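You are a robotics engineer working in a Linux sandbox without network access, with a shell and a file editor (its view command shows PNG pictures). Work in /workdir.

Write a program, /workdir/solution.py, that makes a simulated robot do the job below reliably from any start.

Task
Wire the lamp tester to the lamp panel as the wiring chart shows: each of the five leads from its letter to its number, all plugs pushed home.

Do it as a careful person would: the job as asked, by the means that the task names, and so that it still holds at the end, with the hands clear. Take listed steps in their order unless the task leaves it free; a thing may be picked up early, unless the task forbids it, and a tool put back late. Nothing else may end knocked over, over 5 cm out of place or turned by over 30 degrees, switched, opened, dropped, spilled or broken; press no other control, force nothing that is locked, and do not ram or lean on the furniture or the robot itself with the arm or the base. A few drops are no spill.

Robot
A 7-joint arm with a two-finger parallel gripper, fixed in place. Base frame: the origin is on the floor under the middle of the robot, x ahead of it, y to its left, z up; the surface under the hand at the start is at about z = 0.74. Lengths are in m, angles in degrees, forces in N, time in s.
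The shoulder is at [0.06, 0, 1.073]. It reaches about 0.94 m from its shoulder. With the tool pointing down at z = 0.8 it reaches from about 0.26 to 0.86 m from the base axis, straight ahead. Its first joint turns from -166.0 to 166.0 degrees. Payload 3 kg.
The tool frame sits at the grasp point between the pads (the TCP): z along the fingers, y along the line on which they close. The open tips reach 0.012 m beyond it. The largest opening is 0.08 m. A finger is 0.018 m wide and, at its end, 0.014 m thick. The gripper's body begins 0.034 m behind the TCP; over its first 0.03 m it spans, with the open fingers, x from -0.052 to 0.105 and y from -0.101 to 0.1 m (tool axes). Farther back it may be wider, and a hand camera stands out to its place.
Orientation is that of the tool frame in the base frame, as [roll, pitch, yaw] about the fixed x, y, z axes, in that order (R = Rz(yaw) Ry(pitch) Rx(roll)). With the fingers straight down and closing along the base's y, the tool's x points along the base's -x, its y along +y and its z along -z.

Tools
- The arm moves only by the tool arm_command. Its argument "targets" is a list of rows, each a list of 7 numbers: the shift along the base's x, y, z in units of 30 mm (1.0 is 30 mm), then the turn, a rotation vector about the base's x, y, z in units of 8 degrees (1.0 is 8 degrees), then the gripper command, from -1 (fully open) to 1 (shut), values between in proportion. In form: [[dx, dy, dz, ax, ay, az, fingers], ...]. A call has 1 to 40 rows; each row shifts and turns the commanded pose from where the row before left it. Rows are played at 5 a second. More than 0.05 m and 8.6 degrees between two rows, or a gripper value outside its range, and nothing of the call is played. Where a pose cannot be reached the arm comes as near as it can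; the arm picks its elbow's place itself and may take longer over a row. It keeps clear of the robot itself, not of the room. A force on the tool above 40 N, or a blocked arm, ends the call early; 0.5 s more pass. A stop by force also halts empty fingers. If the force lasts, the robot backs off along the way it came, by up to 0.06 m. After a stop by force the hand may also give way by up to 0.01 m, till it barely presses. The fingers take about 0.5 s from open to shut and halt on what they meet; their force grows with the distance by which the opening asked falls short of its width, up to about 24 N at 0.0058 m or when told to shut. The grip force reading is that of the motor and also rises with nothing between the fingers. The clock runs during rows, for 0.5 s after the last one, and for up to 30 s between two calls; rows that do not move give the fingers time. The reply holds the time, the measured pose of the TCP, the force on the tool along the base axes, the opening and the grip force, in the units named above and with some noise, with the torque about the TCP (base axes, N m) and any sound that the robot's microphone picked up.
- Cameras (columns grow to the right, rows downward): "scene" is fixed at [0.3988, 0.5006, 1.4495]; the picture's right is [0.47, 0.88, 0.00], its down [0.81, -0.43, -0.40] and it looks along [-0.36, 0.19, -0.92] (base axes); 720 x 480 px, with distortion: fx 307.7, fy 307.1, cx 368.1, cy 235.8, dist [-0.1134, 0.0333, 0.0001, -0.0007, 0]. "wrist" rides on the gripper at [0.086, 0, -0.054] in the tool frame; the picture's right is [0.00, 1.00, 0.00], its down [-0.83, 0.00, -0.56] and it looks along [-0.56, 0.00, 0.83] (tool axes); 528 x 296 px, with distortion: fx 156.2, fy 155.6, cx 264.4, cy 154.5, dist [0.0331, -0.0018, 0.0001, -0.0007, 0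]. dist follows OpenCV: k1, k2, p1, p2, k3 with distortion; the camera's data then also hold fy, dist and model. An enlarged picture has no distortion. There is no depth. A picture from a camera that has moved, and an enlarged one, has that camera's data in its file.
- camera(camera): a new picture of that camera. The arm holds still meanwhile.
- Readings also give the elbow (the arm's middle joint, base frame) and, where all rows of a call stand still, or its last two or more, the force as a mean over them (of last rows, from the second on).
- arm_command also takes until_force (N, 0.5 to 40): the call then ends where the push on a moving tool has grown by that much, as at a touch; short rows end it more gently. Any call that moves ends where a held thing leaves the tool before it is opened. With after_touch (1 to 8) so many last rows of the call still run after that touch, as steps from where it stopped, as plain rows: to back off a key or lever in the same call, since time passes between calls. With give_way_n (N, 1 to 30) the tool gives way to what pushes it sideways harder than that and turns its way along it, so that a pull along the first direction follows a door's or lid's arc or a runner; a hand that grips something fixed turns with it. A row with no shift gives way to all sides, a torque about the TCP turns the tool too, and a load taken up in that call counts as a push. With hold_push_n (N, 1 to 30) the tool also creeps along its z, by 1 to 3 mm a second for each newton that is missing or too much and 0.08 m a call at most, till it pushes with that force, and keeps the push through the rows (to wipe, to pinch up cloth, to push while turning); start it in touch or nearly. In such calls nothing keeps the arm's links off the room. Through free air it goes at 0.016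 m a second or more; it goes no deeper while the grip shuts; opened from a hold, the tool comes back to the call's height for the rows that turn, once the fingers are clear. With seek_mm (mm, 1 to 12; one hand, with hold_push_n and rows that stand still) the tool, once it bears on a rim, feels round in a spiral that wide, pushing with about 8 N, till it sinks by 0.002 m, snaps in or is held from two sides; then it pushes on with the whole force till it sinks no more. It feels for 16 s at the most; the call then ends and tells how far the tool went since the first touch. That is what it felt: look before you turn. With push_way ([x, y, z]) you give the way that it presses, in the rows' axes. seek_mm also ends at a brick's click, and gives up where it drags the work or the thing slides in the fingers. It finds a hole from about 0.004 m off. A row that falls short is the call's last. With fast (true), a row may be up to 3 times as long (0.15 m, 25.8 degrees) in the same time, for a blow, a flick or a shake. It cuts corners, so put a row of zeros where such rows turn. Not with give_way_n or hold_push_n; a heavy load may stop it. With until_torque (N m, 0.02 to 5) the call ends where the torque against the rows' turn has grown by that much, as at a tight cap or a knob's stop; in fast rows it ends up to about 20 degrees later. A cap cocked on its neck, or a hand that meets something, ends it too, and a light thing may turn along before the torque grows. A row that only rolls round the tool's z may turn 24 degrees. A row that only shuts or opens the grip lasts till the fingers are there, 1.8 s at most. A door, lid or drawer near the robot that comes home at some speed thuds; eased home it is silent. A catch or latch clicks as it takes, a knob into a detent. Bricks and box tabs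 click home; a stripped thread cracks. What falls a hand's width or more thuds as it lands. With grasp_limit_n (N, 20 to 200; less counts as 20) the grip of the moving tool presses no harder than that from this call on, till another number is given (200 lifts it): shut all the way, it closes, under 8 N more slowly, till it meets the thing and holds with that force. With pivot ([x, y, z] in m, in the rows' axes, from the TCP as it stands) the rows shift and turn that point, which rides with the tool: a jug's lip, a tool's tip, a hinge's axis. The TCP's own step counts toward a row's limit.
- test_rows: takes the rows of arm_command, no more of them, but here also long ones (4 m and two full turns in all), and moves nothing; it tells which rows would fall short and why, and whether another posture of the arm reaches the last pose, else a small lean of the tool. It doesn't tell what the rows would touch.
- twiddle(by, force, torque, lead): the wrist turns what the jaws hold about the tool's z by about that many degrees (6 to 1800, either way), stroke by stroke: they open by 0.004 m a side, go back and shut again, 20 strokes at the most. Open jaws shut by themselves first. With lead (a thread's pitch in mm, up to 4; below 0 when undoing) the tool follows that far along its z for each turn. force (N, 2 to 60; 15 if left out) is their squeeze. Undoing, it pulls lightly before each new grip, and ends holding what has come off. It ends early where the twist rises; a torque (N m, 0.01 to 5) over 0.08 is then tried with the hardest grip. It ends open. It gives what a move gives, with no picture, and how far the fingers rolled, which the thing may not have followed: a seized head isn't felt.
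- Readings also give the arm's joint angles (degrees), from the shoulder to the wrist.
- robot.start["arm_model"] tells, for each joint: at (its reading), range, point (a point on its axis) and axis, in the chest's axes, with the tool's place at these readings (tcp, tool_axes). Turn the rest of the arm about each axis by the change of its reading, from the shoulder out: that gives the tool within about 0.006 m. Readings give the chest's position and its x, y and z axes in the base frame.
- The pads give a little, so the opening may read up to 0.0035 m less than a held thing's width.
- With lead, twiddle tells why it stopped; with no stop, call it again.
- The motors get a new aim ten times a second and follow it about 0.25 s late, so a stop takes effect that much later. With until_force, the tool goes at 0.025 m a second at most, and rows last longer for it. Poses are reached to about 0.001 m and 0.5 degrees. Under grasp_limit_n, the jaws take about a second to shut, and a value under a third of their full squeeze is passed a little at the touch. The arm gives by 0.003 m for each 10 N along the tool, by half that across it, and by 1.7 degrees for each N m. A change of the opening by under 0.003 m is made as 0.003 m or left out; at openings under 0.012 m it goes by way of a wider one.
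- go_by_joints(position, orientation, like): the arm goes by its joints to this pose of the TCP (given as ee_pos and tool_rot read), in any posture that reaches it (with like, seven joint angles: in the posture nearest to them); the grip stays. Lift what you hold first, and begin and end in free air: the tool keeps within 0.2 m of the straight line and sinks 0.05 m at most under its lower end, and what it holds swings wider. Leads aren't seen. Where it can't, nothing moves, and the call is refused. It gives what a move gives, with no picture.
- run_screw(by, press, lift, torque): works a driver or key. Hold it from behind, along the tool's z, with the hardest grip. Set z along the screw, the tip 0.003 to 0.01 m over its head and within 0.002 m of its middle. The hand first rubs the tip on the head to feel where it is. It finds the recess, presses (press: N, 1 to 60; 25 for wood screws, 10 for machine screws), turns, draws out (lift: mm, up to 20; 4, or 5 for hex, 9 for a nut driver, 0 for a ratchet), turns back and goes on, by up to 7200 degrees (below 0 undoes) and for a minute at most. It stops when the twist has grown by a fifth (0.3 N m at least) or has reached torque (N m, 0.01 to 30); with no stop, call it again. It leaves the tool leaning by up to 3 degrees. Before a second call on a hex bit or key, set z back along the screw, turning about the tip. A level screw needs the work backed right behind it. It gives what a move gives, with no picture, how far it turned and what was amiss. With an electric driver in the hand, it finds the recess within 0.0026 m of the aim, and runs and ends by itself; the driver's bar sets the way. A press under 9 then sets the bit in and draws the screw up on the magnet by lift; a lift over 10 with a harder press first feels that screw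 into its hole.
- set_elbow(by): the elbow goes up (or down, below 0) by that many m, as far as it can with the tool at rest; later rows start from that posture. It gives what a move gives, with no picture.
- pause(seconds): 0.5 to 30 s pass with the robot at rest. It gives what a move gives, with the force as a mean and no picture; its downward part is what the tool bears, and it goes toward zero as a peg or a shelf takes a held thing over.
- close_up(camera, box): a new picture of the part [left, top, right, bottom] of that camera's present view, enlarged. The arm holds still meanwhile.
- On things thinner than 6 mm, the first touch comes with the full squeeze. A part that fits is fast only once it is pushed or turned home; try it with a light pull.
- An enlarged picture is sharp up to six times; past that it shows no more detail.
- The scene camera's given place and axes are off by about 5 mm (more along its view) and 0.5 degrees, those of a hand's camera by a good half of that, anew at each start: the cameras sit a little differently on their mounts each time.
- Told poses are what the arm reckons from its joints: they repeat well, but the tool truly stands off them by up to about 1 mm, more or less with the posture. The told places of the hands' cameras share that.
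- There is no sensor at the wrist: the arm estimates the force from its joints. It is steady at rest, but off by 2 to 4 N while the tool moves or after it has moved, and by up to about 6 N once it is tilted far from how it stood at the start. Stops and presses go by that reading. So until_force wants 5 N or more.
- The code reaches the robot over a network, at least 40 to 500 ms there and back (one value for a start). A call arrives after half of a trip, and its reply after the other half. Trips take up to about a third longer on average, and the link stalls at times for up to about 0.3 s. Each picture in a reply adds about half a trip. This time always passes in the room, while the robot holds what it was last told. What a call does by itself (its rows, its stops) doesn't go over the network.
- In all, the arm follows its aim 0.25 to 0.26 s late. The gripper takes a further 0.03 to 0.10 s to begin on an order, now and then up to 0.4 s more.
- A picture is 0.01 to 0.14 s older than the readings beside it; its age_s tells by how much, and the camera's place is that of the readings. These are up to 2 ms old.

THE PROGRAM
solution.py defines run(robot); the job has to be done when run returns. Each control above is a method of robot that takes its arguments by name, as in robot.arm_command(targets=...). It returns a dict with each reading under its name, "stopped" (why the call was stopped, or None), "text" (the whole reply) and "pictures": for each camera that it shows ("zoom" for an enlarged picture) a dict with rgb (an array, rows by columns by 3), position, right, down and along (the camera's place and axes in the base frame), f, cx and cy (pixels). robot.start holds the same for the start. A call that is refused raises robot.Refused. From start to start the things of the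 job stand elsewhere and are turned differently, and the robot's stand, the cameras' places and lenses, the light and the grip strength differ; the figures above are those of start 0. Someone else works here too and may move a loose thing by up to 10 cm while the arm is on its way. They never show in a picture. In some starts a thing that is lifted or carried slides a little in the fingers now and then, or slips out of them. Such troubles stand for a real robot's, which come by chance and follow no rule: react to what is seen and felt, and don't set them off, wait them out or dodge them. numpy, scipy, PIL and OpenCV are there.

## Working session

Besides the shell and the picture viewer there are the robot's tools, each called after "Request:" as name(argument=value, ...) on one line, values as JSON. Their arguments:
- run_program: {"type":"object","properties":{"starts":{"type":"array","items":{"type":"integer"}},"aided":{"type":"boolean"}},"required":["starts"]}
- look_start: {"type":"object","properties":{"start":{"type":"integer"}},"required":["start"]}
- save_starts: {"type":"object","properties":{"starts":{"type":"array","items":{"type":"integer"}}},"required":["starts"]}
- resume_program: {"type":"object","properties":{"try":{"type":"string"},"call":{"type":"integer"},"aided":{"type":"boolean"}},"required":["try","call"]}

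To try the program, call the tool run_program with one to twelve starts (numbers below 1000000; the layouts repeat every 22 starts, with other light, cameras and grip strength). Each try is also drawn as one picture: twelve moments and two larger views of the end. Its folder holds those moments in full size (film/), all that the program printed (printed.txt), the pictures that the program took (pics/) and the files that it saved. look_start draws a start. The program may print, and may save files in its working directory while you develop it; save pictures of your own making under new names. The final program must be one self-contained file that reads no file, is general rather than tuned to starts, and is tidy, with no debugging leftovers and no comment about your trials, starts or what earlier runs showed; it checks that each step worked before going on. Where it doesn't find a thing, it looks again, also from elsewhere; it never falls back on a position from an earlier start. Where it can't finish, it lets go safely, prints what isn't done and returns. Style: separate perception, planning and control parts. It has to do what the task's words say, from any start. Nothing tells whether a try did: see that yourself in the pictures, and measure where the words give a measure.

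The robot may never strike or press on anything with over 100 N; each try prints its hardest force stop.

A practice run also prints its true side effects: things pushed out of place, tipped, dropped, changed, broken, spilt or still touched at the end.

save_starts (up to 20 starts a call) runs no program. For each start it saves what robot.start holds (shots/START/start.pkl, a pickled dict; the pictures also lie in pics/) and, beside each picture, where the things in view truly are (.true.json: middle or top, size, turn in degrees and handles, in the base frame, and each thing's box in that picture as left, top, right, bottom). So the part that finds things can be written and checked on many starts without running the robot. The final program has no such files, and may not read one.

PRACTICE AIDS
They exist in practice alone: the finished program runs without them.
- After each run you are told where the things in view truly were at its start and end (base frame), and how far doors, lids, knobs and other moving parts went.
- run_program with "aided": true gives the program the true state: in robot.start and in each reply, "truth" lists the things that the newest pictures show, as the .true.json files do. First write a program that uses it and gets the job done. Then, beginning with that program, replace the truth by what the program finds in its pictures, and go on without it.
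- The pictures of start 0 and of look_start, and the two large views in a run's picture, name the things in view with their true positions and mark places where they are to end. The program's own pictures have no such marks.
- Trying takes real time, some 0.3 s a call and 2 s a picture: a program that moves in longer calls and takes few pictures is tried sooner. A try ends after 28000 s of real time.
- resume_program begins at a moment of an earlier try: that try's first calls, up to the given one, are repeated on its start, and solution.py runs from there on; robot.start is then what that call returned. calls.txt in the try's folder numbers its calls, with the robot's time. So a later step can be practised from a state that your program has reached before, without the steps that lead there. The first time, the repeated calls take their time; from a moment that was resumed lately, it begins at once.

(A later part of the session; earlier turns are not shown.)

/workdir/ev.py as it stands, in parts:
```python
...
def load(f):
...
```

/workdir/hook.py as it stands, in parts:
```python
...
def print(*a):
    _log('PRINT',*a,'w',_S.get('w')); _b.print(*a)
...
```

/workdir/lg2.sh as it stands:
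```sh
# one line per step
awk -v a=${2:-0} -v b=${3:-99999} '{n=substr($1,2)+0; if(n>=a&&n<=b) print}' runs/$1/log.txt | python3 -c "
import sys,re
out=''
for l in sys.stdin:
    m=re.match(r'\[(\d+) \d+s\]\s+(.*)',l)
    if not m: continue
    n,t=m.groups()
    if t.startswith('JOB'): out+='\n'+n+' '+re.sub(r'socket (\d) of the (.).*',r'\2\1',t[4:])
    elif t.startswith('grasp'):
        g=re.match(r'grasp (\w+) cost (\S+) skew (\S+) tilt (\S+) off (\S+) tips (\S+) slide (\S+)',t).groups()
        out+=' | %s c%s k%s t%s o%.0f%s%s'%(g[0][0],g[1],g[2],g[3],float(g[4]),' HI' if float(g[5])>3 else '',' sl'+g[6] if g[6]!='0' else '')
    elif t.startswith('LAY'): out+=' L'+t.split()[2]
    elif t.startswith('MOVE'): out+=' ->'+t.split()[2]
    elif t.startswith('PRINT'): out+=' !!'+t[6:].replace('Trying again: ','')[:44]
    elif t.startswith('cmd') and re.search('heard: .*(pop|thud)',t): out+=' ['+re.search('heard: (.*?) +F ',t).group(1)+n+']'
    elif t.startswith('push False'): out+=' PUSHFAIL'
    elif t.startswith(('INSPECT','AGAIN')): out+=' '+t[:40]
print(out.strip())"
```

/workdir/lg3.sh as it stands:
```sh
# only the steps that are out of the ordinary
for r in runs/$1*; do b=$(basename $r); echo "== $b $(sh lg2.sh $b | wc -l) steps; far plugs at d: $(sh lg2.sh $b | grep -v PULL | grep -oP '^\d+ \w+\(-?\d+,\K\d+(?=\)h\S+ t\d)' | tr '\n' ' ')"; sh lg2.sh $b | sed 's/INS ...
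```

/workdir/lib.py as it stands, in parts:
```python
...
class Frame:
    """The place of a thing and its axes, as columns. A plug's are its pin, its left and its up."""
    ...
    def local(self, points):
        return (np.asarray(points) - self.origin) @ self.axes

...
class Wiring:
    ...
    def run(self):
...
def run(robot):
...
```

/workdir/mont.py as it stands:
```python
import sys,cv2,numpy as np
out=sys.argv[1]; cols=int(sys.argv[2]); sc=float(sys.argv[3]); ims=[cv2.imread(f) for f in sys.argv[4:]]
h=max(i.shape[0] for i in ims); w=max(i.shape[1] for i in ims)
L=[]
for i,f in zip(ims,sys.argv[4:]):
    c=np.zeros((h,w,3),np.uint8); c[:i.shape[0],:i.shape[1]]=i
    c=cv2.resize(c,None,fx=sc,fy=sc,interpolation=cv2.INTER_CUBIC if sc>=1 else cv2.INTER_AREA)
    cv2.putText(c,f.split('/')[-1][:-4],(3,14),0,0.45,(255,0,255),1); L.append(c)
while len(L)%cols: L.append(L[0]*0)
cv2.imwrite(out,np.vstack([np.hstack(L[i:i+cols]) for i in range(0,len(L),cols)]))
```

Request:
run_program(starts=[66,70,71,76,77,78,79,81,83,85,87,89], aided=true)

```text
start 66: the program ran to its end; ended at 800 s after 439 calls; force stops 0; side effects: none; picture: runs/029_start66/film.png
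truly, at the start (base frame, m): green lead middle [0.232, 0.332, 0.743]; green plug middle [0.131, 0.408, 0.746], turned -135.0 degrees; green plug middle [0.163, 0.438, 0.746], turned -144.0 degrees; white lead middle [0.312, 0.333, 0.743]; white plug middle [0.229, 0.43, 0.746], turned -149.0 degrees; white plug middle [0.277, 0.455, 0.746], turned -151.0 degrees; red lead middle [0.298, 0.432, 0.743]; red plug middle [0.222, 0.534, 0.746], turned -153.0 degrees; red plug middle [0.261, 0.554, 0.746], turned -154.0 degrees; blue lead middle [0.443, 0.532, 0.743]; blue plug middle [0.332, 0.594, 0.746], turned -130.0 degrees; blue plug middle [0.36, 0.628, 0.746], turned -130.0 degrees; yellow lead middle [0.53, 0.599, 0.743]; yellow plug middle [0.429, 0.655, 0.746], turned -109.0 degrees; yellow plug middle [0.444, 0.696, 0.746], turned -109.0 degrees
truly, at the end (base frame, m): green lead middle [0.336, 0.531, 0.769]; green plug middle [0.357, 0.698, 0.78], turned -135.0 degrees; green plug middle [0.171, 0.511, 0.78], turned 45.0 degrees; white lead middle [0.359, 0.532, 0.761]; white plug middle [0.33, 0.671, 0.78], turned -135.0 degrees; white plug middle [0.224, 0.565, 0.78], turned 45.0 degrees; red lead middle [0.281, 0.475, 0.76]; red plug middle [0.117, 0.457, 0.78], turned -33.0 degrees; red plug middle [0.304, 0.644, 0.78], turned -135.0 degrees; blue lead middle [0.364, 0.559, 0.76]; blue plug middle [0.198, 0.538, 0.781], turned -135.0 degrees; blue plug middle [0.384, 0.725, 0.78], turned -135.0 degrees; yellow lead middle [0.28, 0.46, 0.762]; yellow plug middle [0.144, 0.484, 0.78], turned -135.0 degrees; yellow plug middle [0.277, 0.617, 0.78], turned -135.0 degrees; brake washer middle [0.559, 0.707, 0.744], turned 45.0 degrees
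Trying again: the red plug is not where it was seen.
Trying again: the red plug is not where it was seen.
Trying again: there is no way to take the red plug.
All five leads are plugged in as the chart shows.
filled 10 calls 439 real 1401

start 70: the program ran to its end; ended at 728 s after 370 calls; force stops 0; side effects: none; picture: runs/029_start70/film.png
truly, at the start (base frame, m): green lead middle [0.284, 0.328, 0.742]; green plug middle [0.205, 0.427, 0.746], turned -151.0 degrees; green plug middle [0.243, 0.448, 0.746], turned -151.0 degrees; white lead middle [0.438, 0.376, 0.743]; white plug middle [0.327, 0.437, 0.746], turned -128.0 degrees; white plug middle [0.354, 0.471, 0.746], turned -128.0 degrees; red lead middle [0.414, 0.441, 0.743]; red plug middle [0.338, 0.543, 0.746], turned -153.0 degrees; red plug middle [0.378, 0.563, 0.746], turned -153.0 degrees; blue lead middle [0.521, 0.482, 0.743]; blue plug middle [0.426, 0.567, 0.746], turned -142.0 degrees; blue plug middle [0.461, 0.594, 0.746], turned -142.0 degrees; yellow lead middle [0.662, 0.538, 0.743]; yellow plug middle [0.54, 0.573, 0.746], turned -116.0 degrees; yellow plug middle [0.559, 0.612, 0.746], turned -116.0 degrees
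truly, at the end (base frame, m): green lead middle [0.409, 0.532, 0.763]; green plug middle [0.241, 0.511, 0.78], turned -135.0 degrees; green plug middle [0.428, 0.698, 0.78], turned -135.0 degrees; white lead middle [0.433, 0.536, 0.758]; white plug middle [0.295, 0.565, 0.78], turned -135.0 degrees; white plug middle [0.401, 0.671, 0.78], turned -135.0 degrees; red lead middle [0.351, 0.475, 0.761]; red plug middle [0.188, 0.457, 0.781], turned -135.0 degrees; red plug middle [0.374, 0.644, 0.78], turned -135.0 degrees; blue lead middle [0.434, 0.558, 0.759]; blue plug middle [0.268, 0.538, 0.78], turned -134.0 degrees; blue plug middle [0.455, 0.725, 0.78], turned -134.0 degrees; yellow lead middle [0.36, 0.468, 0.766]; yellow plug middle [0.347, 0.617, 0.78], turned -135.0 degrees; yellow plug middle [0.214, 0.484, 0.78], turned 45.0 degrees; brake washer middle [0.629, 0.707, 0.744], turned 45.0 degrees
All five leads are plugged in as the chart shows.
filled 10 calls 370 real 1205

start 71: the program ran to its end; ended at 765 s after 362 calls; force stops 0; side effects: none; picture: runs/029_start71/film.png
truly, at the start (base frame, m): green lead middle [0.309, 0.232, 0.743]; green plug middle [0.197, 0.291, 0.746], turned -128.0 degrees; green plug middle [0.224, 0.326, 0.746], turned -128.0 degrees; white lead middle [0.284, 0.33, 0.743]; white plug middle [0.165, 0.373, 0.746], turned -120.0 degrees; white plug middle [0.187, 0.411, 0.746], turned -120.0 degrees; red lead middle [0.375, 0.353, 0.743]; red plug middle [0.269, 0.423, 0.746], turned -133.0 degrees; red plug middle [0.299, 0.455, 0.746], turned -133.0 degrees; blue lead middle [0.404, 0.447, 0.743]; blue plug middle [0.295, 0.513, 0.746], turned -131.0 degrees; blue plug middle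 [0.324, 0.546, 0.746], turned -131.0 degrees; yellow lead middle [0.52, 0.537, 0.743]; yellow plug middle [0.42, 0.593, 0.746], turned -110.0 degrees; yellow plug middle [0.434, 0.634, 0.746], turned -110.0 degrees
truly, at the end (base frame, m): green lead middle [0.336, 0.46, 0.77]; green plug middle [0.357, 0.627, 0.78], turned -135.0 degrees; green plug middle [0.171, 0.44, 0.78], turned 45.0 degrees; white lead middle [0.364, 0.466, 0.759]; white plug middle [0.224, 0.494, 0.78], turned -135.0 degrees; white plug middle [0.33, 0.6, 0.78], turned -135.0 degrees; red lead middle [0.284, 0.408, 0.759]; red plug middle [0.117, 0.387, 0.78], turned -135.0 degrees; red plug middle [0.304, 0.573, 0.78], turned -135.0 degrees; blue lead middle [0.361, 0.486, 0.761]; blue plug middle [0.384, 0.654, 0.78], turned -135.0 degrees; blue plug middle [0.198, 0.467, 0.78], turned 45.0 degrees; yellow lead middle [0.278, 0.388, 0.761]; yellow plug middle [0.144, 0.413, 0.78], turned -135.0 degrees; yellow plug middle [0.277, 0.546, 0.78], turned -135.0 degrees; brake washer middle [0.559, 0.636, 0.744], turned 45.0 degrees
All five leads are plugged in as the chart shows.
filled 10 calls 362 real 1182

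start 76: the program ran to its end; ended at 703 s after 456 calls; force stops 0; side effects: none; picture: runs/029_start76/film.png
truly, at the start (base frame, m): green lead middle [0.364, 0.305, 0.743]; green plug middle [0.266, 0.385, 0.746], turned -139.0 degrees; green plug middle [0.299, 0.414, 0.746], turned -139.0 degrees; white lead middle [0.409, 0.39, 0.743]; white plug middle [0.307, 0.455, 0.746], turned -123.0 degrees; white plug middle [0.331, 0.492, 0.746], turned -123.0 degrees; red lead middle [0.565, 0.382, 0.743]; red plug middle [0.444, 0.419, 0.746], turned -117.0 degrees; red plug middle [0.464, 0.458, 0.746], turned -117.0 degrees; blue lead middle [0.579, 0.494, 0.743]; blue plug middle [0.463, 0.545, 0.746], turned -123.0 degrees; blue plug middle [0.487, 0.582, 0.746], turned -123.0 degrees; yellow lead middle [0.642, 0.46, 0.744]; yellow plug middle [0.566, 0.561, 0.746], turned -152.0 degrees; yellow plug middle [0.606, 0.582, 0.746], turned -152.0 degrees; wiring chart middle [0.152, 0.763, 0.873], turned 46.0 degrees
truly, at the end (base frame, m): green lead middle [0.438, 0.496, 0.761]; green plug middle [0.277, 0.476, 0.78], turned -135.0 degrees; green plug middle [0.463, 0.662, 0.78], turned -135.0 degrees; white lead middle [0.446, 0.494, 0.766]; white plug middle [0.436, 0.636, 0.78], turned -135.0 degrees; white plug middle [0.33, 0.529, 0.78], turned 45.0 degrees; red lead middle [0.394, 0.446, 0.774]; red plug middle [0.223, 0.422, 0.78], turned -135.0 degrees; red plug middle [0.41, 0.609, 0.78], turned -135.0 degrees; blue lead middle [0.471, 0.524, 0.758]; blue plug middle [0.304, 0.503, 0.781], turned -134.0 degrees; blue plug middle [0.49, 0.689, 0.78], turned -135.0 degrees; yellow lead middle [0.405, 0.44, 0.769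]; yellow plug middle [0.25, 0.449, 0.78], turned -135.0 degrees; yellow plug middle [0.383, 0.582, 0.78], turned -135.0 degrees; brake washer middle [0.665, 0.672, 0.744], turned 45.0 degrees
All five leads are plugged in as the chart shows.
filled 10 calls 456 real 1194

start 77: the program ran to its end; ended at 626 s after 353 calls; force stops 0; side effects: none; picture: runs/029_start77/film.png
truly, at the start (base frame, m): green lead middle [0.239, 0.334, 0.743]; green plug middle [0.143, 0.417, 0.746], turned -141.0 degrees; green plug middle [0.177, 0.445, 0.746], turned -141.0 degrees; white lead middle [0.345, 0.4, 0.743]; white plug middle [0.228, 0.447, 0.746], turned -122.0 degrees; white plug middle [0.251, 0.485, 0.746], turned -122.0 degrees; red lead middle [0.37, 0.522, 0.743]; red plug middle [0.251, 0.566, 0.746], turned -120.0 degrees; red plug middle [0.273, 0.604, 0.746], turned -120.0 degrees; blue lead middle [0.499, 0.572, 0.743]; blue plug middle [0.372, 0.574, 0.746], turned -101.0 degrees; blue plug middle [0.38, 0.617, 0.746], turned -101.0 degrees; yellow lead middle [0.431, 0.612, 0.743]; yellow plug middle [0.314, 0.657, 0.746], turned -124.0 degrees; yellow plug middle [0.338, 0.693, 0.746], turned -124.0 degrees
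truly, at the end (base frame, m): green lead middle [0.3, 0.567, 0.771]; green plug middle [0.322, 0.733, 0.78], turned -135.0 degrees; green plug middle [0.135, 0.546, 0.78], turned 45.0 degrees; white lead middle [0.324, 0.568, 0.76]; white plug middle [0.189, 0.6, 0.78], turned -135.0 degrees; white plug middle [0.295, 0.706, 0.78], turned -135.0 degrees; red lead middle [0.245, 0.513, 0.759]; red plug middle [0.268, 0.679, 0.78], turned -135.0 degrees; red plug middle [0.081, 0.493, 0.78], turned 45.0 degrees; blue lead middle [0.33, 0.595, 0.76]; blue plug middle [0.162, 0.573, 0.78], turned -134.0 degrees; blue plug middle [0.349, 0.76, 0.78], turned -135.0 degrees; yellow lead middle [0.256, 0.506, 0.757]; yellow plug middle [0.108, 0.52, 0.78], turned -135.0 degrees; yellow plug middle [0.241, 0.653, 0.78], turned -135.0 degrees; brake washer middle [0.523, 0.743, 0.744], turned 45.0 degrees
All five leads are plugged in as the chart shows.
filled 10 calls 353 real 1103

start 78: the program ran to its end; ended at 640 s after 377 calls; force stops 0; side effects: none; picture: runs/029_start78/film.png
truly, at the start (base frame, m): green lead middle [0.251, 0.303, 0.743]; green plug middle [0.165, 0.396, 0.746], turned -147.0 degrees; green plug middle [0.202, 0.42, 0.746], turned -147.0 degrees; white lead middle [0.359, 0.344, 0.743]; white plug middle [0.256, 0.417, 0.746], turned -136.0 degrees; white plug middle [0.288, 0.448, 0.746], turned -136.0 degrees; red lead middle [0.346, 0.457, 0.743]; red plug middle [0.249, 0.545, 0.746], turned -161.0 degrees; red plug middle [0.291, 0.559, 0.746], turned -161.0 degrees; blue lead middle [0.418, 0.489, 0.743]; blue plug middle [0.33, 0.581, 0.746], turned -144.0 degrees; blue plug middle [0.367, 0.603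, 0.746], turned -154.0 degrees; yellow lead middle [0.46, 0.511, 0.743]; yellow plug middle [0.413, 0.628, 0.746], turned -165.0 degrees; yellow plug middle [0.456, 0.638, 0.746], turned -168.0 degrees
truly, at the end (base frame, m): green lead middle [0.333, 0.531, 0.763]; green plug middle [0.357, 0.698, 0.78], turned -135.0 degrees; green plug middle [0.171, 0.511, 0.78], turned 45.0 degrees; white lead middle [0.361, 0.535, 0.758]; white plug middle [0.224, 0.565, 0.78], turned -135.0 degrees; white plug middle [0.33, 0.671, 0.78], turned -135.0 degrees; red lead middle [0.289, 0.485, 0.759]; red plug middle [0.117, 0.457, 0.78], turned -135.0 degrees; red plug middle [0.304, 0.644, 0.78], turned -135.0 degrees; blue lead middle [0.365, 0.559, 0.76]; blue plug middle [0.198, 0.538, 0.78], turned -135.0 degrees; blue plug middle [0.384, 0.725, 0.78], turned -135.0 degrees; yellow lead middle [0.292, 0.468, 0.761]; yellow plug middle [0.144, 0.484, 0.78], turned -135.0 degrees; yellow plug middle [0.277, 0.617, 0.779], turned -135.0 degrees; brake washer middle [0.559, 0.707, 0.744], turned 45.0 degrees
All five leads are plugged in as the chart shows.
filled 10 calls 377 real 1112

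start 79: the program ran to its end; ended at 615 s after 353 calls; force stops 0; side effects: none; picture: runs/029_start79/film.png
truly, at the start (base frame, m): green lead middle [0.279, 0.302, 0.743]; green plug middle [0.18, 0.382, 0.746], turned -139.0 degrees; green plug middle [0.213, 0.411, 0.746], turned -139.0 degrees; white lead middle [0.349, 0.445, 0.743]; white plug middle [0.224, 0.466, 0.746], turned -111.0 degrees; white plug middle [0.239, 0.507, 0.746], turned -111.0 degrees; red lead middle [0.408, 0.411, 0.744]; red plug middle [0.314, 0.498, 0.746], turned -142.0 degrees; red plug middle [0.354, 0.524, 0.746], turned -138.0 degrees; blue lead middle [0.489, 0.539, 0.743]; blue plug middle [0.364, 0.568, 0.746], turned -120.0 degrees; blue plug middle [0.385, 0.609, 0.746], turned -104.0 degrees; yellow lead middle [0.512, 0.571, 0.744]; yellow plug middle [0.443, 0.677, 0.746], turned -157.0 degrees; yellow plug middle [0.483, 0.695, 0.746], turned -156.0 degrees
truly, at the end (base frame, m): green lead middle [0.341, 0.534, 0.772]; green plug middle [0.357, 0.698, 0.78], turned -135.0 degrees; green plug middle [0.171, 0.511, 0.78], turned 45.0 degrees; white lead middle [0.361, 0.536, 0.764]; white plug middle [0.224, 0.565, 0.78], turned -135.0 degrees; white plug middle [0.33, 0.671, 0.78], turned 45.0 degrees; red lead middle [0.284, 0.478, 0.759]; red plug middle [0.117, 0.457, 0.78], turned -135.0 degrees; red plug middle [0.304, 0.644, 0.78], turned -135.0 degrees; blue lead middle [0.358, 0.556, 0.768]; blue plug middle [0.384, 0.725, 0.78], turned -134.0 degrees; blue plug middle [0.198, 0.538, 0.78], turned 45.0 degrees; yellow lead middle [0.292, 0.469, 0.759]; yellow plug middle [0.144, 0.484, 0.78], turned -135.0 degrees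; yellow plug middle [0.277, 0.617, 0.78], turned -135.0 degrees; brake washer middle [0.559, 0.707, 0.744], turned 45.0 degrees
All five leads are plugged in as the chart shows.
filled 10 calls 353 real 1070

start 81: the program ran to its end; ended at 623 s after 365 calls; force stops 0; side effects: none; picture: runs/029_start81/film.png
truly, at the start (base frame, m): green lead middle [0.312, 0.365, 0.743]; green plug middle [0.202, 0.428, 0.746], turned -130.0 degrees; green plug middle [0.23, 0.461, 0.746], turned -130.0 degrees; white lead middle [0.375, 0.45, 0.743]; white plug middle [0.253, 0.498, 0.746], turned -112.0 degrees; white plug middle [0.283, 0.529, 0.746], turned -119.0 degrees; red lead middle [0.438, 0.485, 0.743]; red plug middle [0.338, 0.563, 0.746], turned -132.0 degrees; red plug middle [0.37, 0.591, 0.746], turned -145.0 degrees; blue lead middle [0.506, 0.477, 0.743]; blue plug middle [0.436, 0.579, 0.746], turned -157.0 degrees; blue plug middle [0.472, 0.603, 0.746], turned -156.0 degrees; yellow lead middle [0.606, 0.602, 0.743]; yellow plug middle [0.488, 0.649, 0.746], turned -122.0 degrees; yellow plug middle [0.512, 0.686, 0.746], turned -122.0 degrees; wiring chart middle [0.069, 0.838, 0.873], turned 43.0 degrees
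truly, at the end (base frame, m): green lead middle [0.371, 0.567, 0.767]; green plug middle [0.393, 0.733, 0.78], turned -135.0 degrees; green plug middle [0.206, 0.546, 0.78], turned 45.0 degrees; white lead middle [0.397, 0.572, 0.759]; white plug middle [0.366, 0.706, 0.78], turned -135.0 degrees; white plug middle [0.26, 0.6, 0.78], turned 45.0 degrees; red lead middle [0.313, 0.512, 0.757]; red plug middle [0.339, 0.679, 0.78], turned -135.0 degrees; red plug middle [0.152, 0.493, 0.78], turned 45.0 degrees; blue lead middle [0.401, 0.594, 0.765]; blue plug middle [0.233, 0.573, 0.78], turned -135.0 degrees; blue plug middle [0.419, 0.76, 0.78], turned -135.0 degrees; yellow lead middle [0.325, 0.504, 0.763]; yellow plug middle [0.312, 0.653, 0.78], turned -135.0 degrees; yellow plug middle [0.179, 0.52, 0.78], turned 45.0 degrees; brake washer middle [0.594, 0.743, 0.744], turned 45.0 degrees
All five leads are plugged in as the chart shows.
filled 10 calls 365 real 1079

start 83: the program ran to its end; ended at 629 s after 370 calls; force stops 0; side effects: none; picture: runs/029_start83/film.png
truly, at the start (base frame, m): green lead middle [0.308, 0.337, 0.743]; green plug middle [0.209, 0.416, 0.746], turned -138.0 degrees; green plug middle [0.241, 0.445, 0.746], turned -138.0 degrees; white lead middle [0.374, 0.382, 0.743]; white plug middle [0.281, 0.468, 0.746], turned -143.0 degrees; white plug middle [0.316, 0.494, 0.746], turned -143.0 degrees; red lead middle [0.527, 0.463, 0.743]; red plug middle [0.402, 0.479, 0.746], turned -107.0 degrees; red plug middle [0.415, 0.521, 0.746], turned -107.0 degrees; blue lead middle [0.475, 0.502, 0.745]; blue plug middle [0.39, 0.6, 0.746], turned -163.0 degrees; blue plug middle [0.432, 0.613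, 0.746], turned -163.0 degrees; yellow lead middle [0.605, 0.617, 0.743]; yellow plug middle [0.512, 0.703, 0.746], turned -143.0 degrees; yellow plug middle [0.547, 0.729, 0.746], turned -143.0 degrees; wiring chart middle [0.131, 0.786, 0.873], turned 49.0 degrees
truly, at the end (base frame, m): green lead middle [0.408, 0.532, 0.761]; green plug middle [0.241, 0.511, 0.78], turned -135.0 degrees; green plug middle [0.428, 0.698, 0.78], turned -135.0 degrees; white lead middle [0.415, 0.53, 0.769]; white plug middle [0.401, 0.671, 0.78], turned -135.0 degrees; white plug middle [0.295, 0.565, 0.78], turned 45.0 degrees; red lead middle [0.357, 0.482, 0.761]; red plug middle [0.188, 0.457, 0.781], turned -135.0 degrees; red plug middle [0.374, 0.644, 0.78], turned -135.0 degrees; blue lead middle [0.427, 0.559, 0.757]; blue plug middle [0.455, 0.724, 0.78], turned -135.0 degrees; blue plug middle [0.268, 0.538, 0.78], turned 45.0 degrees; yellow lead middle [0.36, 0.468, 0.763]; yellow plug middle [0.347, 0.617, 0.78], turned -135.0 degrees; yellow plug middle [0.214, 0.484, 0.78], turned 45.0 degrees; brake washer middle [0.629, 0.707, 0.744], turned 45.0 degrees
All five leads are plugged in as the chart shows.
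filled 10 calls 370 real 1149

start 85: the program ran to its end; ended at 669 s after 360 calls; force stops 0; side effects: none; picture: runs/029_start85/film.png
truly, at the start (base frame, m): green lead middle [0.288, 0.278, 0.743]; green plug middle [0.168, 0.32, 0.746], turned -119.0 degrees; green plug middle [0.19, 0.358, 0.746], turned -119.0 degrees; white lead middle [0.267, 0.372, 0.743]; white plug middle [0.153, 0.428, 0.746], turned -126.0 degrees; white plug middle [0.179, 0.463, 0.746], turned -126.0 degrees; red lead middle [0.364, 0.311, 0.743]; red plug middle [0.259, 0.382, 0.746], turned -134.0 degrees; red plug middle [0.29, 0.414, 0.746], turned -134.0 degrees; blue lead middle [0.381, 0.49, 0.743]; blue plug middle [0.277, 0.563, 0.746], turned -135.0 degrees; blue plug middle [0.308, 0.594, 0.746], turned -135.0 degrees; yellow lead middle [0.501, 0.522, 0.743]; yellow plug middle [0.419, 0.619, 0.746], turned -150.0 degrees; yellow plug middle [0.457, 0.641, 0.746], turned -150.0 degrees; guard film roll middle [0.619, 0.605, 0.755], turned 45.0 degrees
truly, at the end (base frame, m): green lead middle [0.3, 0.496, 0.76]; green plug middle [0.135, 0.476, 0.78], turned -135.0 degrees; green plug middle [0.322, 0.663, 0.78], turned -135.0 degrees; white lead middle [0.306, 0.494, 0.769]; white plug middle [0.295, 0.635, 0.78], turned -135.0 degrees; white plug middle [0.189, 0.529, 0.78], turned 45.0 degrees; red lead middle [0.254, 0.449, 0.76]; red plug middle [0.082, 0.422, 0.78], turned -134.0 degrees; red plug middle [0.268, 0.609, 0.78], turned -135.0 degrees; blue lead middle [0.304, 0.539, 0.758]; blue plug middle [0.349, 0.689, 0.78], turned -135.0 degrees; blue plug middle [0.162, 0.503, 0.78], turned -135.0 degrees; yellow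 lead middle [0.265, 0.445, 0.762]; yellow plug middle [0.108, 0.449, 0.78], turned -135.0 degrees; yellow plug middle [0.241, 0.582, 0.78], turned -135.0 degrees; brake washer middle [0.523, 0.672, 0.744], turned 46.0 degrees
All five leads are plugged in as the chart shows.
filled 10 calls 360 real 1116

start 87: the program ran to its end; ended at 730 s after 359 calls; force stops 0; side effects: none; picture: runs/029_start87/film.png
truly, at the start (base frame, m): green lead middle [0.246, 0.375, 0.743]; green plug middle [0.135, 0.433, 0.746], turned -127.0 degrees; green plug middle [0.158, 0.468, 0.746], turned -131.0 degrees; white lead middle [0.205, 0.457, 0.743]; white plug middle [0.119, 0.55, 0.746], turned -146.0 degrees; white plug middle [0.156, 0.574, 0.746], turned -148.0 degrees; red lead middle [0.327, 0.423, 0.743]; red plug middle [0.221, 0.492, 0.746], turned -131.0 degrees; red plug middle [0.248, 0.521, 0.746], turned -138.0 degrees; blue lead middle [0.303, 0.533, 0.743]; blue plug middle [0.209, 0.618, 0.746], turned -142.0 degrees; blue plug middle [0.243, 0.645, 0.746], turned -142.0 degrees; yellow lead middle [0.405, 0.611, 0.743]; yellow plug middle [0.345, 0.722, 0.746], turned -161.0 degrees; yellow plug middle [0.386, 0.736, 0.746], turned -161.0 degrees
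truly, at the end (base frame, m): green lead middle [0.27, 0.604, 0.767]; green plug middle [0.1, 0.582, 0.78], turned -135.0 degrees; green plug middle [0.287, 0.769, 0.78], turned -134.0 degrees; white lead middle [0.264, 0.601, 0.762]; white plug middle [0.26, 0.742, 0.78], turned -135.0 degrees; white plug middle [0.154, 0.636, 0.78], turned 25.0 degrees; red lead middle [0.21, 0.548, 0.76]; red plug middle [0.233, 0.715, 0.78], turned -135.0 degrees; red plug middle [0.046, 0.528, 0.78], turned 45.0 degrees; blue lead middle [0.287, 0.63, 0.761]; blue plug middle [0.314, 0.795, 0.78], turned -135.0 degrees; blue plug middle [0.127, 0.609, 0.78], turned 45.0 degrees; yellow lead middle [0.224, 0.542, 0.761]; yellow plug middle [0.073, 0.555, 0.78], turned -135.0 degrees; yellow plug middle [0.206, 0.688, 0.78], turned -135.0 degrees; brake washer middle [0.488, 0.778, 0.744], turned 45.0 degrees
All five leads are plugged in as the chart shows.
filled 10 calls 359 real 1130

start 89: the program ran to its end; ended at 848 s after 383 calls; force stops 0; side effects: none; picture: runs/029_start89/film.png
truly, at the start (base frame, m): green lead middle [0.4, 0.357, 0.743]; green plug middle [0.286, 0.412, 0.746], turned -126.0 degrees; green plug middle [0.312, 0.448, 0.746], turned -126.0 degrees; white lead middle [0.464, 0.473, 0.743]; white plug middle [0.394, 0.578, 0.746], turned -157.0 degrees; white plug middle [0.435, 0.596, 0.746], turned -157.0 degrees; red lead middle [0.503, 0.35, 0.743]; red plug middle [0.416, 0.443, 0.746], turned -147.0 degrees; red plug middle [0.453, 0.467, 0.746], turned -147.0 degrees; blue lead middle [0.597, 0.447, 0.743]; blue plug middle [0.516, 0.545, 0.746], turned -150.0 degrees; blue plug middle [0.554, 0.566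, 0.746], turned -150.0 degrees; yellow lead middle [0.61, 0.57, 0.743]; yellow plug middle [0.552, 0.683, 0.746], turned -163.0 degrees; yellow plug middle [0.594, 0.696, 0.746], turned -163.0 degrees
truly, at the end (base frame, m): green lead middle [0.481, 0.533, 0.764]; green plug middle [0.312, 0.511, 0.78], turned -134.0 degrees; green plug middle [0.499, 0.698, 0.78], turned -135.0 degrees; white lead middle [0.505, 0.537, 0.758]; white plug middle [0.366, 0.565, 0.78], turned -135.0 degrees; white plug middle [0.472, 0.671, 0.78], turned -135.0 degrees; red lead middle [0.421, 0.476, 0.76]; red plug middle [0.445, 0.644, 0.78], turned -135.0 degrees; red plug middle [0.258, 0.457, 0.78], turned 45.0 degrees; blue lead middle [0.505, 0.558, 0.758]; blue plug middle [0.339, 0.538, 0.78], turned -135.0 degrees; blue plug middle [0.526, 0.725, 0.78], turned -135.0 degrees; yellow lead middle [0.43, 0.468, 0.763]; yellow plug middle [0.418, 0.617, 0.78], turned -135.0 degrees; yellow plug middle [0.285, 0.484, 0.78], turned 45.0 degrees; brake washer middle [0.7, 0.707, 0.744], turned 45.0 degrees
All five leads are plugged in as the chart shows.
filled 10 calls 383 real 1286
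```

```bash
cd /workdir; sh lg3.sh 029 12; ls runs/029_start66/film | tail -3; python3 - <<'E'
import pickle,cv2,numpy as np,subprocess
D=pickle.load(open('runs/029_start66/D.pkl','rb')); fs=[]
for g in D['gauge'][-10:]:
    f=f'v/g{g[0]}.png'; cv2.imwrite(f,np.asarray(g[1]['rgb'])[:,:,::-1]); fs.append(f)
print(D['gauge'][-10][6])
subprocess.run(['python3','mont.py','v/a.png','5','0.6']+fs)
E
```

```text
== 029_start66 23 steps; far plugs at d: 62 288 61 307 267 315 287 278 264 278 262 291 
61 red(188,14)h0s0.55PULL p2
64 red(216,62)h-10s0.60 t1
67 red(188,14)h0s0.55PULL p2
70 red(17,288)h112s0.80 t1 !!the red plug is not where it was seen. w 0.0
79 red(188,14)h0s0.55PULL p2
82 red(215,61)h-9s0.60 t1
85 red(2,307)h134s0.59 t1
88 red(91,267)h110s0.56 t1 !!the red plug is not where it was seen. w 0.0
97 red(188,14)h0s0.55PULL p2
100 red(-8,315)h106s0.57 t1
103 red(18,287)h112s0.79 t1
106 red(188,14)h0s0.55PULL p2 !!there is no way to take the red plug. w 0.01
== 029_start70 10 steps; far plugs at d: 275 246 255 281 296 
204 green(-47,57)h-15s0.87 p4 | b c0.29 k0 t38 o-6 sl17 L(43,260) PUSHFAIL
== 029_start71 10 steps; far plugs at d: 268 283 259 267 277 
265 green(-91,137)h8s0.86 p4 | b c0.05 k0 t38 o-6 L(43,270) PUSHFAIL
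== 029_start76 10 steps; far plugs at d: 277 280 252 274 273 
212 red(119,158)h18s0.81 p2 | b c0.74 k12 t29 o-6 HI sl10 L(-37,280)
305 yellow(-49,273)h75s0.89 t2 | b c0.11 k0 t29 o-4 AGAIN socket 3 of the tester 0.002106217 AGAIN socket 4 of the panel 0.0009557002 INSPECT False AGAIN socket 4 of the tester 0.000945153 INSPECT False 
== 029_start77 10 steps; far plugs at d: 289 255 258 266 265 
== 029_start78 10 steps; far plugs at d: 265 265 253 269 254 
93 blue(205,85)h-20s0.85 p5 | b c0.81 k0 t29 o-6 HI L(73,260)
== 029_start79 10 steps; far plugs at d: 267 294 256 282 267 
== 029_start81 10 steps; far plugs at d: 309 272 239 261 293 
211 green(-91,92)h8s0.85 p4 | b c0.70 k0 t29 o-11 L(43,270)
== 029_start83 10 steps; far plugs at d: 294 272 251 256 273 
216 green(-50,57)h-2s0.89 p4 | b c0.85 k0 t29 o-6 sl17 L(43,260)
277 yellow(331,67)h-9s0.88 p1 | b c0.71 k-12 t29 o-11 HI L(-67,260)
== 029_start85 10 steps; far plugs at d: 275 276 258 254 262 
== 029_start87 10 steps; far plugs at d: 285 300 259 264 268 
== 029_start89 11 steps; far plugs at d: 268 290 284 250 291 
124 white(71,290)h76s0.94 t5 | b c0.35 k0 t29 o-4 HI
218 green(-48,54)h10s0.86 p4 | b c0.62 k0 t29 o-6 sl10 L(43,260)
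275 yellow(295,59)h-28s0.92 p1 | C c0.55 k31 t0 o-206 ->(263,160)
09_578s.png
10_754s.png
11_800s.png
{'name': 'red plug', 'centre': [0.117, 0.457, 0.78], 'size': [0.012, 0.012, 0.048], 'yaw': -33.0, 'tilt': 90, 'foot_top_z': [0.774, 0.786]}
```

View /workdir/v/a.png

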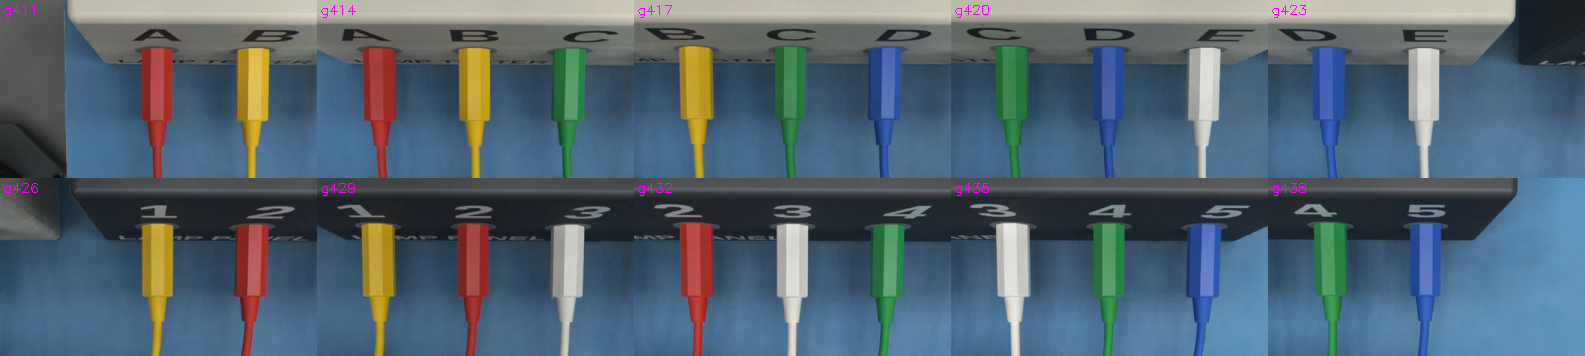

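```bash
cd /workdir && for s in 70 71; do grep -a -B5 -A6 "push False" runs/029_start$s/log.txt | cut -c1-190; done; sh lg2.sh 029_start66 97 160 | cut -c1-200; python3 mont.py v/a.png 3 0.8 runs/029_start66/{s061,s070,c073,c091,s103,c109}.png
```

```text
[216 438s]  took w 0.011 off [ 0.1 -0.7 -0.3] F [0.7 1.3 0. ]
[218 439s]  alone [('g', 144)]
[218 439s]  LAY to (43,260)
[226 470s]  gauge [ 0.2  0.2 -4.5 -7.9 -0. ] 0.59 green truth (array([ 1.4,  0.6, -0.7]), 0, 90)
[232 478s]    cmd {'until_force': 26.0} stop: stopped in row 24: the force on the tool changed by as much as was ask heard: None  F [0.7, 1.1, -0.8] w 0.011
[232 483s]  push False lean 0.0 plug-home [-9.7 -0.4 -0.2] w 0.011 F [ 0.7  1.1 -0.8]
[235 486s]  gauge [0.6 0.4 0.7 6.7 0.9] 0.6 green truth (array([0.4, 0.3, 3. ]), 1, 91)
[242 497s]    cmd {'hold_push_n': 22.0, 'seek_mm': 4.0, 'push_way': [-0.7081356005069313, 0.7060764627819623, 0.0]} stop: stopped in row 3: it sank and bears again, or is held from two sides
[242 501s]  push True lean 0.0 plug-home [ 0.2 -0.2 -0.7] w 0.011 F [0.6 0.6 0.5]
[247 506s]  gauge [ 2.9  0.  -0.4 -0.6 -0.2] 0.56 green truth (array([ 2.9, -0.4,  0.4]), 0, 90)
[250 511s] SURVEY y(256,182)h20s0.92 y(299,167)h18s0.92 g(21,281)h87s0.89 b(105,136)h55s0.49 w(240,24)h-6s0.51 w(82,105)h-161s0.49 w(234,62)h-11s0.44 w(97,140)h-159s0.44
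[250 511s] JOB green(21,281)h87s0.89 socket 3 of the tester
[276 601s]  took w 0.0112 off [-0.4  0.2  0.7] F [-1.6  0.8  0.6]
[278 602s]  alone [('g', 144)]
[278 602s]  LAY to (43,270)
[286 635s]  gauge [-1.7  0.3 -4.5 -7.7  0. ] 0.6 green truth (array([1.1, 0.7, 0. ]), 0, 89)
[292 644s]    cmd {'until_force': 26.0} stop: stopped in row 21: the force on the tool changed by as much as was ask heard: None  F [0.2, 0.9, -1.2] w 0.0112
[292 649s]  push False lean 0.0 plug-home [-9.8 -1.3  0.4] w 0.0112 F [ 0.2  0.9 -1.2]
[295 653s]  gauge [0.5 0.4 0.6 5.9 1.2] 0.62 green truth (array([1.8, 0.7, 3.8]), 2, 91)
[302 664s]    cmd {'hold_push_n': 22.0, 'seek_mm': 4.0, 'push_way': [-0.7067994861044774, 0.7074139427820508, 0.0]} stop: stopped in row 3: it sank and bears again, or is held from two sides
[302 669s]  push True lean 0.0 plug-home [ 0.2 -0.1 -0.9] w 0.0112 F [ 0.2 -1.4 -1.6]
[307 675s]  gauge [ 2.9 -0.5  0.1 -0.6  0.1] 0.58 green truth (array([4.1, 0.6, 1. ]), 0, 90)
[310 680s] SURVEY g(25,277)h84s0.89 b(114,155)h55s0.50 b(202,159)h-53s0.45
[310 680s] JOB green(25,277)h84s0.89 socket 3 of the tester
97 red(188,14)h0s0.55PULL p2
100 red(-8,315)h106s0.57 t1
103 red(18,287)h112s0.79 t1
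106 red(188,14)h0s0.55PULL p2 !!there is no way to take the red plug. w 0.01
115 red(188,14)h0s1.00PULL p2 | b c0.00 k0 t29 o-6 HI [pop122] L(73,260)
144 red(82,278)h41s0.91 t1 | b c0.00 k0 t29 o-6
```

View /workdir/v/a.png

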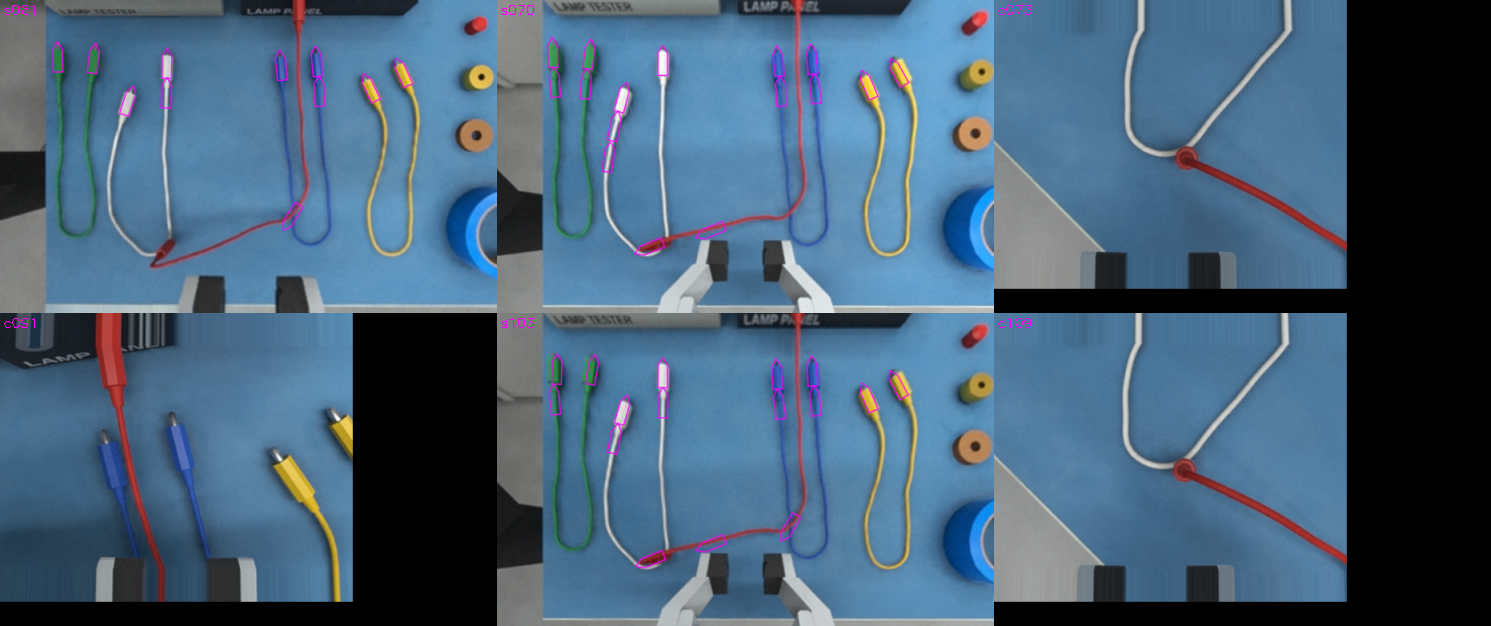

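```bash
cd /workdir && cat > t28.py <<'E'
import pickle,glob,sys,numpy as np
from lib import *
R=[]
for pat in sys.argv[1:]:
  for f in sorted(glob.glob(pat)):
    D=pickle.load(open(f+'/D.pkl','rb'))
    for n,p,o,ax,spans,r,t in D['gauge']:
        if spans[0]!=0.009 or t is None: continue
        tr=Frame(o,ax).local(t['centre'])*1e3; g=r[0]*[1e3,1e3,1e3,1,1]
        eye=Frame(o,ax).local(p['position']); 
        R.append((f[5:8]+f[-2:],n,t['name'][0],g,tr,t['tilt']-90,r[1],np.degrees(np.arctan2(eye[0],eye[2]))))
print(len(R))
for x in R:
    if abs(x[3][2]+1.5)>1.6 or abs(x[3][3])>2.5 or abs(x[4][2])>1.6 or abs(x[5])>2 or abs(x[3][0]-x[4][0])>2.5: print(x[0],x[1],x[2],'g',x[3][[0,2,3]].round(1),'t',x[4][[0,2]].round(1),x[5],'s',round(x[6],2),'eye',round(x[7]))
E
python3 t28.py 'runs/025*' 'runs/028*' 'runs/029*'; sed -n 50,120p src/45_plugs.py
```

```text
297
02553 49 b g [-0.2 -1.5  5. ] t [-0.8 -0.8] 4 s 0.47 eye 24
02553 114 r g [ 0.6 -1.6  6.9] t [ 0.4 -0.3] 6 s 0.59 eye 24
02567 141 w g [ -0.9   2.4 -11.2] t [-1.4  3.5] -11 s 0.41 eye 24
02568 108 b g [-0.4 -1.3  3.8] t [-0.2  0.1] 3 s 0.55 eye 22
02568 281 y g [ 5.9 -3.4 -4.2] t [ 5.8 -1.5] -2 s 0.65 eye 14
02569 116 b g [-1.6 -2.1  6.2] t [-1.1 -1.3] 5 s 0.45 eye 24
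02573 140 w g [-0.1 -0.   3.3] t [-0.6  0.1] 3 s 0.43 eye 24
02574 167 b g [-0.5 -1.8  3.8] t [-0.   0.1] 4 s 0.46 eye 24
02574 225 g g [ 0.1 -1.6  4.4] t [ 0.  -0.2] 4 s 0.55 eye 24
02574 306 r g [-0.7 -2.8  2.2] t [-0.9 -1.8] 2 s 0.58 eye 24
02575 110 r g [-1.  -1.8  9.6] t [-1.7 -0.7] 9 s 0.57 eye 24
02580 172 g g [-0.5 -1.7  5.8] t [ 0.2 -0.3] 5 s 0.54 eye 24
02580 239 y g [0.4 0.4 6.8] t [0.1 0.7] 7 s 0.56 eye 22
02580 301 b g [ 0.4 -2.   2.9] t [0.4 0.2] 3 s 0.46 eye 24
02584 115 y g [-0.9 -1.7  5.5] t [-1.  -1.2] 5 s 0.58 eye 24
02584 298 w g [-7.5 -1.1 13.6] t [-4.5  5.2] 18 s 0.29 eye 15
02584 372 w g [-5.2  0.2 20.2] t [-18.6   3.1] 3 s 0.25 eye 24
02584 493 b g [-1.   2.3 -3.1] t [-0.6  3.2] -3 s 0.46 eye 30
02584 640 w g [-0.2  2.8 -0.1] t [0.  0.1] 0 s 0.38 eye 24
02584 649 w g [-0.8 -4.2  1.1] t [-0.3 -4.2] 1 s 0.39 eye 25
02586 301 y g [ 0.7 -1.1 -0.6] t [0.7 1.8] -1 s 0.61 eye 21
02868 137 b g [-0.7 -1.5  8. ] t [-0.6 -0.4] 7 s 0.51 eye 24
02868 200 w g [ 0.8 -1.4  4.8] t [1.2 0.4] 5 s 0.49 eye 15
02868 259 g g [-6.1 -0.2 17.8] t [-16.5  -9.4] 37 s 0.28 eye 24
02874 111 g g [ 0.2 -0.8  3.1] t [0.4 0.5] 3 s 0.53 eye 24
02874 199 r g [-0.5 -2.  -3.9] t [-0.7 -0.9] -4 s 0.58 eye 24
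02874 348 b g [ 0.2 -0.3  3.4] t [-0.4  0.6] 3 s 0.47 eye 24
02882 80 b g [ 0.  -1.2  1.9] t [ 0.3 -0.8] 3 s 0.41 eye 26
02882 169 r g [ 1.7 -0.8  3.4] t [2.1 1. ] 3 s 0.61 eye 22
02884 142 y g [-0.3  1.3 -0. ] t [0.5 2.1] 0 s 0.61 eye 21
02884 258 w g [ 0.6 -2.2  6.1] t [ 0.8 -1.6] 6 s 0.43 eye 24
02884 378 g g [-0.2 -2.1  4.2] t [ 0.4 -0.7] 3 s 0.55 eye 25
02966 158 r g [-0.5  0.7 -7.6] t [-0.2  2.1] -7 s 0.59 eye 24
02966 337 y g [-0.2  0.4  6.5] t [-0.2  2.2] 6 s 0.57 eye 23
02970 226 g g [ 0.2 -4.5 -7.9] t [ 1.4 -0.7] 0 s 0.59 eye 15
02970 235 g g [0.6 0.7 6.7] t [0.4 3. ] 1 s 0.6 eye 7
02971 251 y g [-0.6  1.3  6.1] t [-0.6  2.6] 5 s 0.58 eye 24
02971 286 g g [-1.7 -4.5 -7.7] t [1.1 0. ] -1 s 0.6 eye 15
02971 295 g g [0.5 0.6 5.9] t [1.8 3.8] 1 s 0.62 eye 8
02977 107 y g [-0.1 -1.1  4.4] t [-0.6 -0.2] 4 s 0.56 eye 24
02978 306 y g [ 0.7 -2.9  0.3] t [1.6 0.1] 4 s 0.59 eye 15
02979 111 w g [ 1.4  0.4 10.5] t [1.5 2. ] 10 s 0.44 eye 24
02981 49 r g [-0.4 -1.9  0.1] t [-0.6 -1.6] 0 s 0.6 eye 24
02981 73 r g [ 0.3  1.3 11. ] t [-0.3  2. ] 10 s 0.59 eye 24
02981 136 w g [-0.   2.9 -8.4] t [0.  4.1] -9 s 0.44 eye 24
02983 236 g g [-1.8 -2.4 -3.7] t [-1.7 -0.7] -4 s 0.56 eye 24
02983 328 y g [-0.9 -0.5  5. ] t [-0.8 -0.2] 4 s 0.6 eye 24
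02985 107 w g [-0.7 -1.3  3.4] t [-1.2 -0.2] 3 s 0.41 eye 24
02989 109 w g [ 0.3 -1.1  3. ] t [0.5 1. ] 2 s 0.44 eye 24
    def __init__(self, view, expected):
        self.view, self.expected = view, expected
        eye = expected.local(view.position)
        points, runs = plug_edges(eye)
        in_tool = view.hand[0].local(expected.at(points))
        between_pads = (np.abs(points[:, 1]) > 0.005) & (np.abs(in_tool) < [0.011, 0.007, 0.02]).all(1)
        self.points, runs = points[~between_pads], runs[~between_pads]
        tangents = view.pixels(expected.at(self.points + 0.001 * runs)) - view.pixels(expected.at(self.points))
        self.normals = tangents[:, ::-1] * [1.0, -1.0] / np.linalg.norm(tangents, axis=1, keepdims=True)
        self.pixel = np.linalg.norm(eye) / view.focal[0]
        self.tints = view.rgb @ np.float32([[0.17, 1.0, 0.0], [0.17, -1.0, -1.0], [0.17, 0.0, 1.0]])
        self.light = cv2.GaussianBlur(view.rgb.mean(-1), (0, 0), 0.001 / self.pixel) + 15.0

    @staticmethod
    def change(terms):
        return Frame(terms[:3], Rotation.from_euler("zy", [terms[4], -terms[3]], degrees=True).as_matrix())

    def moved(self, terms):
        return self.expected.carrying(self.change(terms))

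    def pixels(self, trials):
        turns = Rotation.from_euler("zy", trials[:, [4, 3]] * [1.0, -1.0], degrees=True).as_matrix()
        return self.view.pixels(self.expected.at(self.points @ turns.transpose(0, 2, 1) + trials[:, None, :3]))

    def steps(self, pixels, blur):
        """How much the picture changes across the edges, at rows of pixels."""
        def read(layer, places):
            return cv2.remap(layer, places.astype(np.float32), None, cv2.INTER_CUBIC,
                             borderMode=cv2.BORDER_REPLICATE)
        spread = max(blur / self.pixel, 1.0)
        smooth = cv2.GaussianBlur(self.tints, (0, 0), spread)
        change = read(smooth, pixels + spread * self.normals) - read(smooth, pixels - spread * self.normals)
        return np.linalg.norm(change, axis=-1)

    def strength(self, pixels, blur):
        """From 0 to 1 for each pixel, how clear the edge is there, in light or in shadow."""
        light = cv2.remap(self.light, pixels.astype(np.float32), None, cv2.INTER_LINEAR,
                          borderMode=cv2.BORDER_REPLICATE)
        steps = self.steps(pixels, blur)
        return steps / (steps + 0.15 * light)

    def refine(self, terms, spans):
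        """Moves the plug's edges onto the nearest edges of the picture."""
        for reach in (0.0007, 0.0005, 0.0004):
            pixels = self.pixels(terms[None])[0]
            offsets = np.linspace(-1.0, 1.0, 21) * max(reach / self.pixel, 2.5)
            steps = self.steps(pixels + offsets[:, None, None] * self.normals, 0.0001)
            peaks = np.maximum(steps - 0.7 * steps.max(0), 0.0) + 1e-9
            edges = pixels + (offsets @ peaks / peaks.sum(0))[:, None] * self.normals
            inside = (steps.argmax(0) > 0) & (steps.argmax(0) < len(offsets) - 1)
            weights = self.strength(edges[None], 0.0001)[0] * inside

            def misses(trial):
                across = ((self.pixels(trial[None])[0] - edges) * self.normals).sum(1)
                return np.concatenate([weights * across / 0.3, trial / spans])
            terms = least_squares(misses, terms, x_scale=spans, loss="soft_l1").x
        return terms, float(self.strength(self.pixels(terms[None]), 0.00015).mean())

    def fit(self, spans):
        """The five terms, each sought within its span, and how well they fit."""
        spans = np.maximum(spans, 0.02 * self.GRAIN)
        counts = (spans // self.GRAIN).astype(int)
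        trials = np.reshape(np.meshgrid(*[np.arange(-count, count + 1) for count in counts]), (5, -1)).T * self.GRAIN
        trials = trials[np.argsort(-self.strength(self.pixels(trials), 0.0003).mean(1))]
        fits = []
        while len(trials) and len(fits) < 7:
            fits.append(self.refine(trials[0], spans))
            trials = trials[(np.abs(trials - trials[0]) > self.GRAIN * [1.1, 9.0, 1.1, 1.1, 9.0]).any(1)]
        return max(fits, key=lambda fit: fit[1] - 0.01 * ((fit[0] / spans) ** 2).sum())
```

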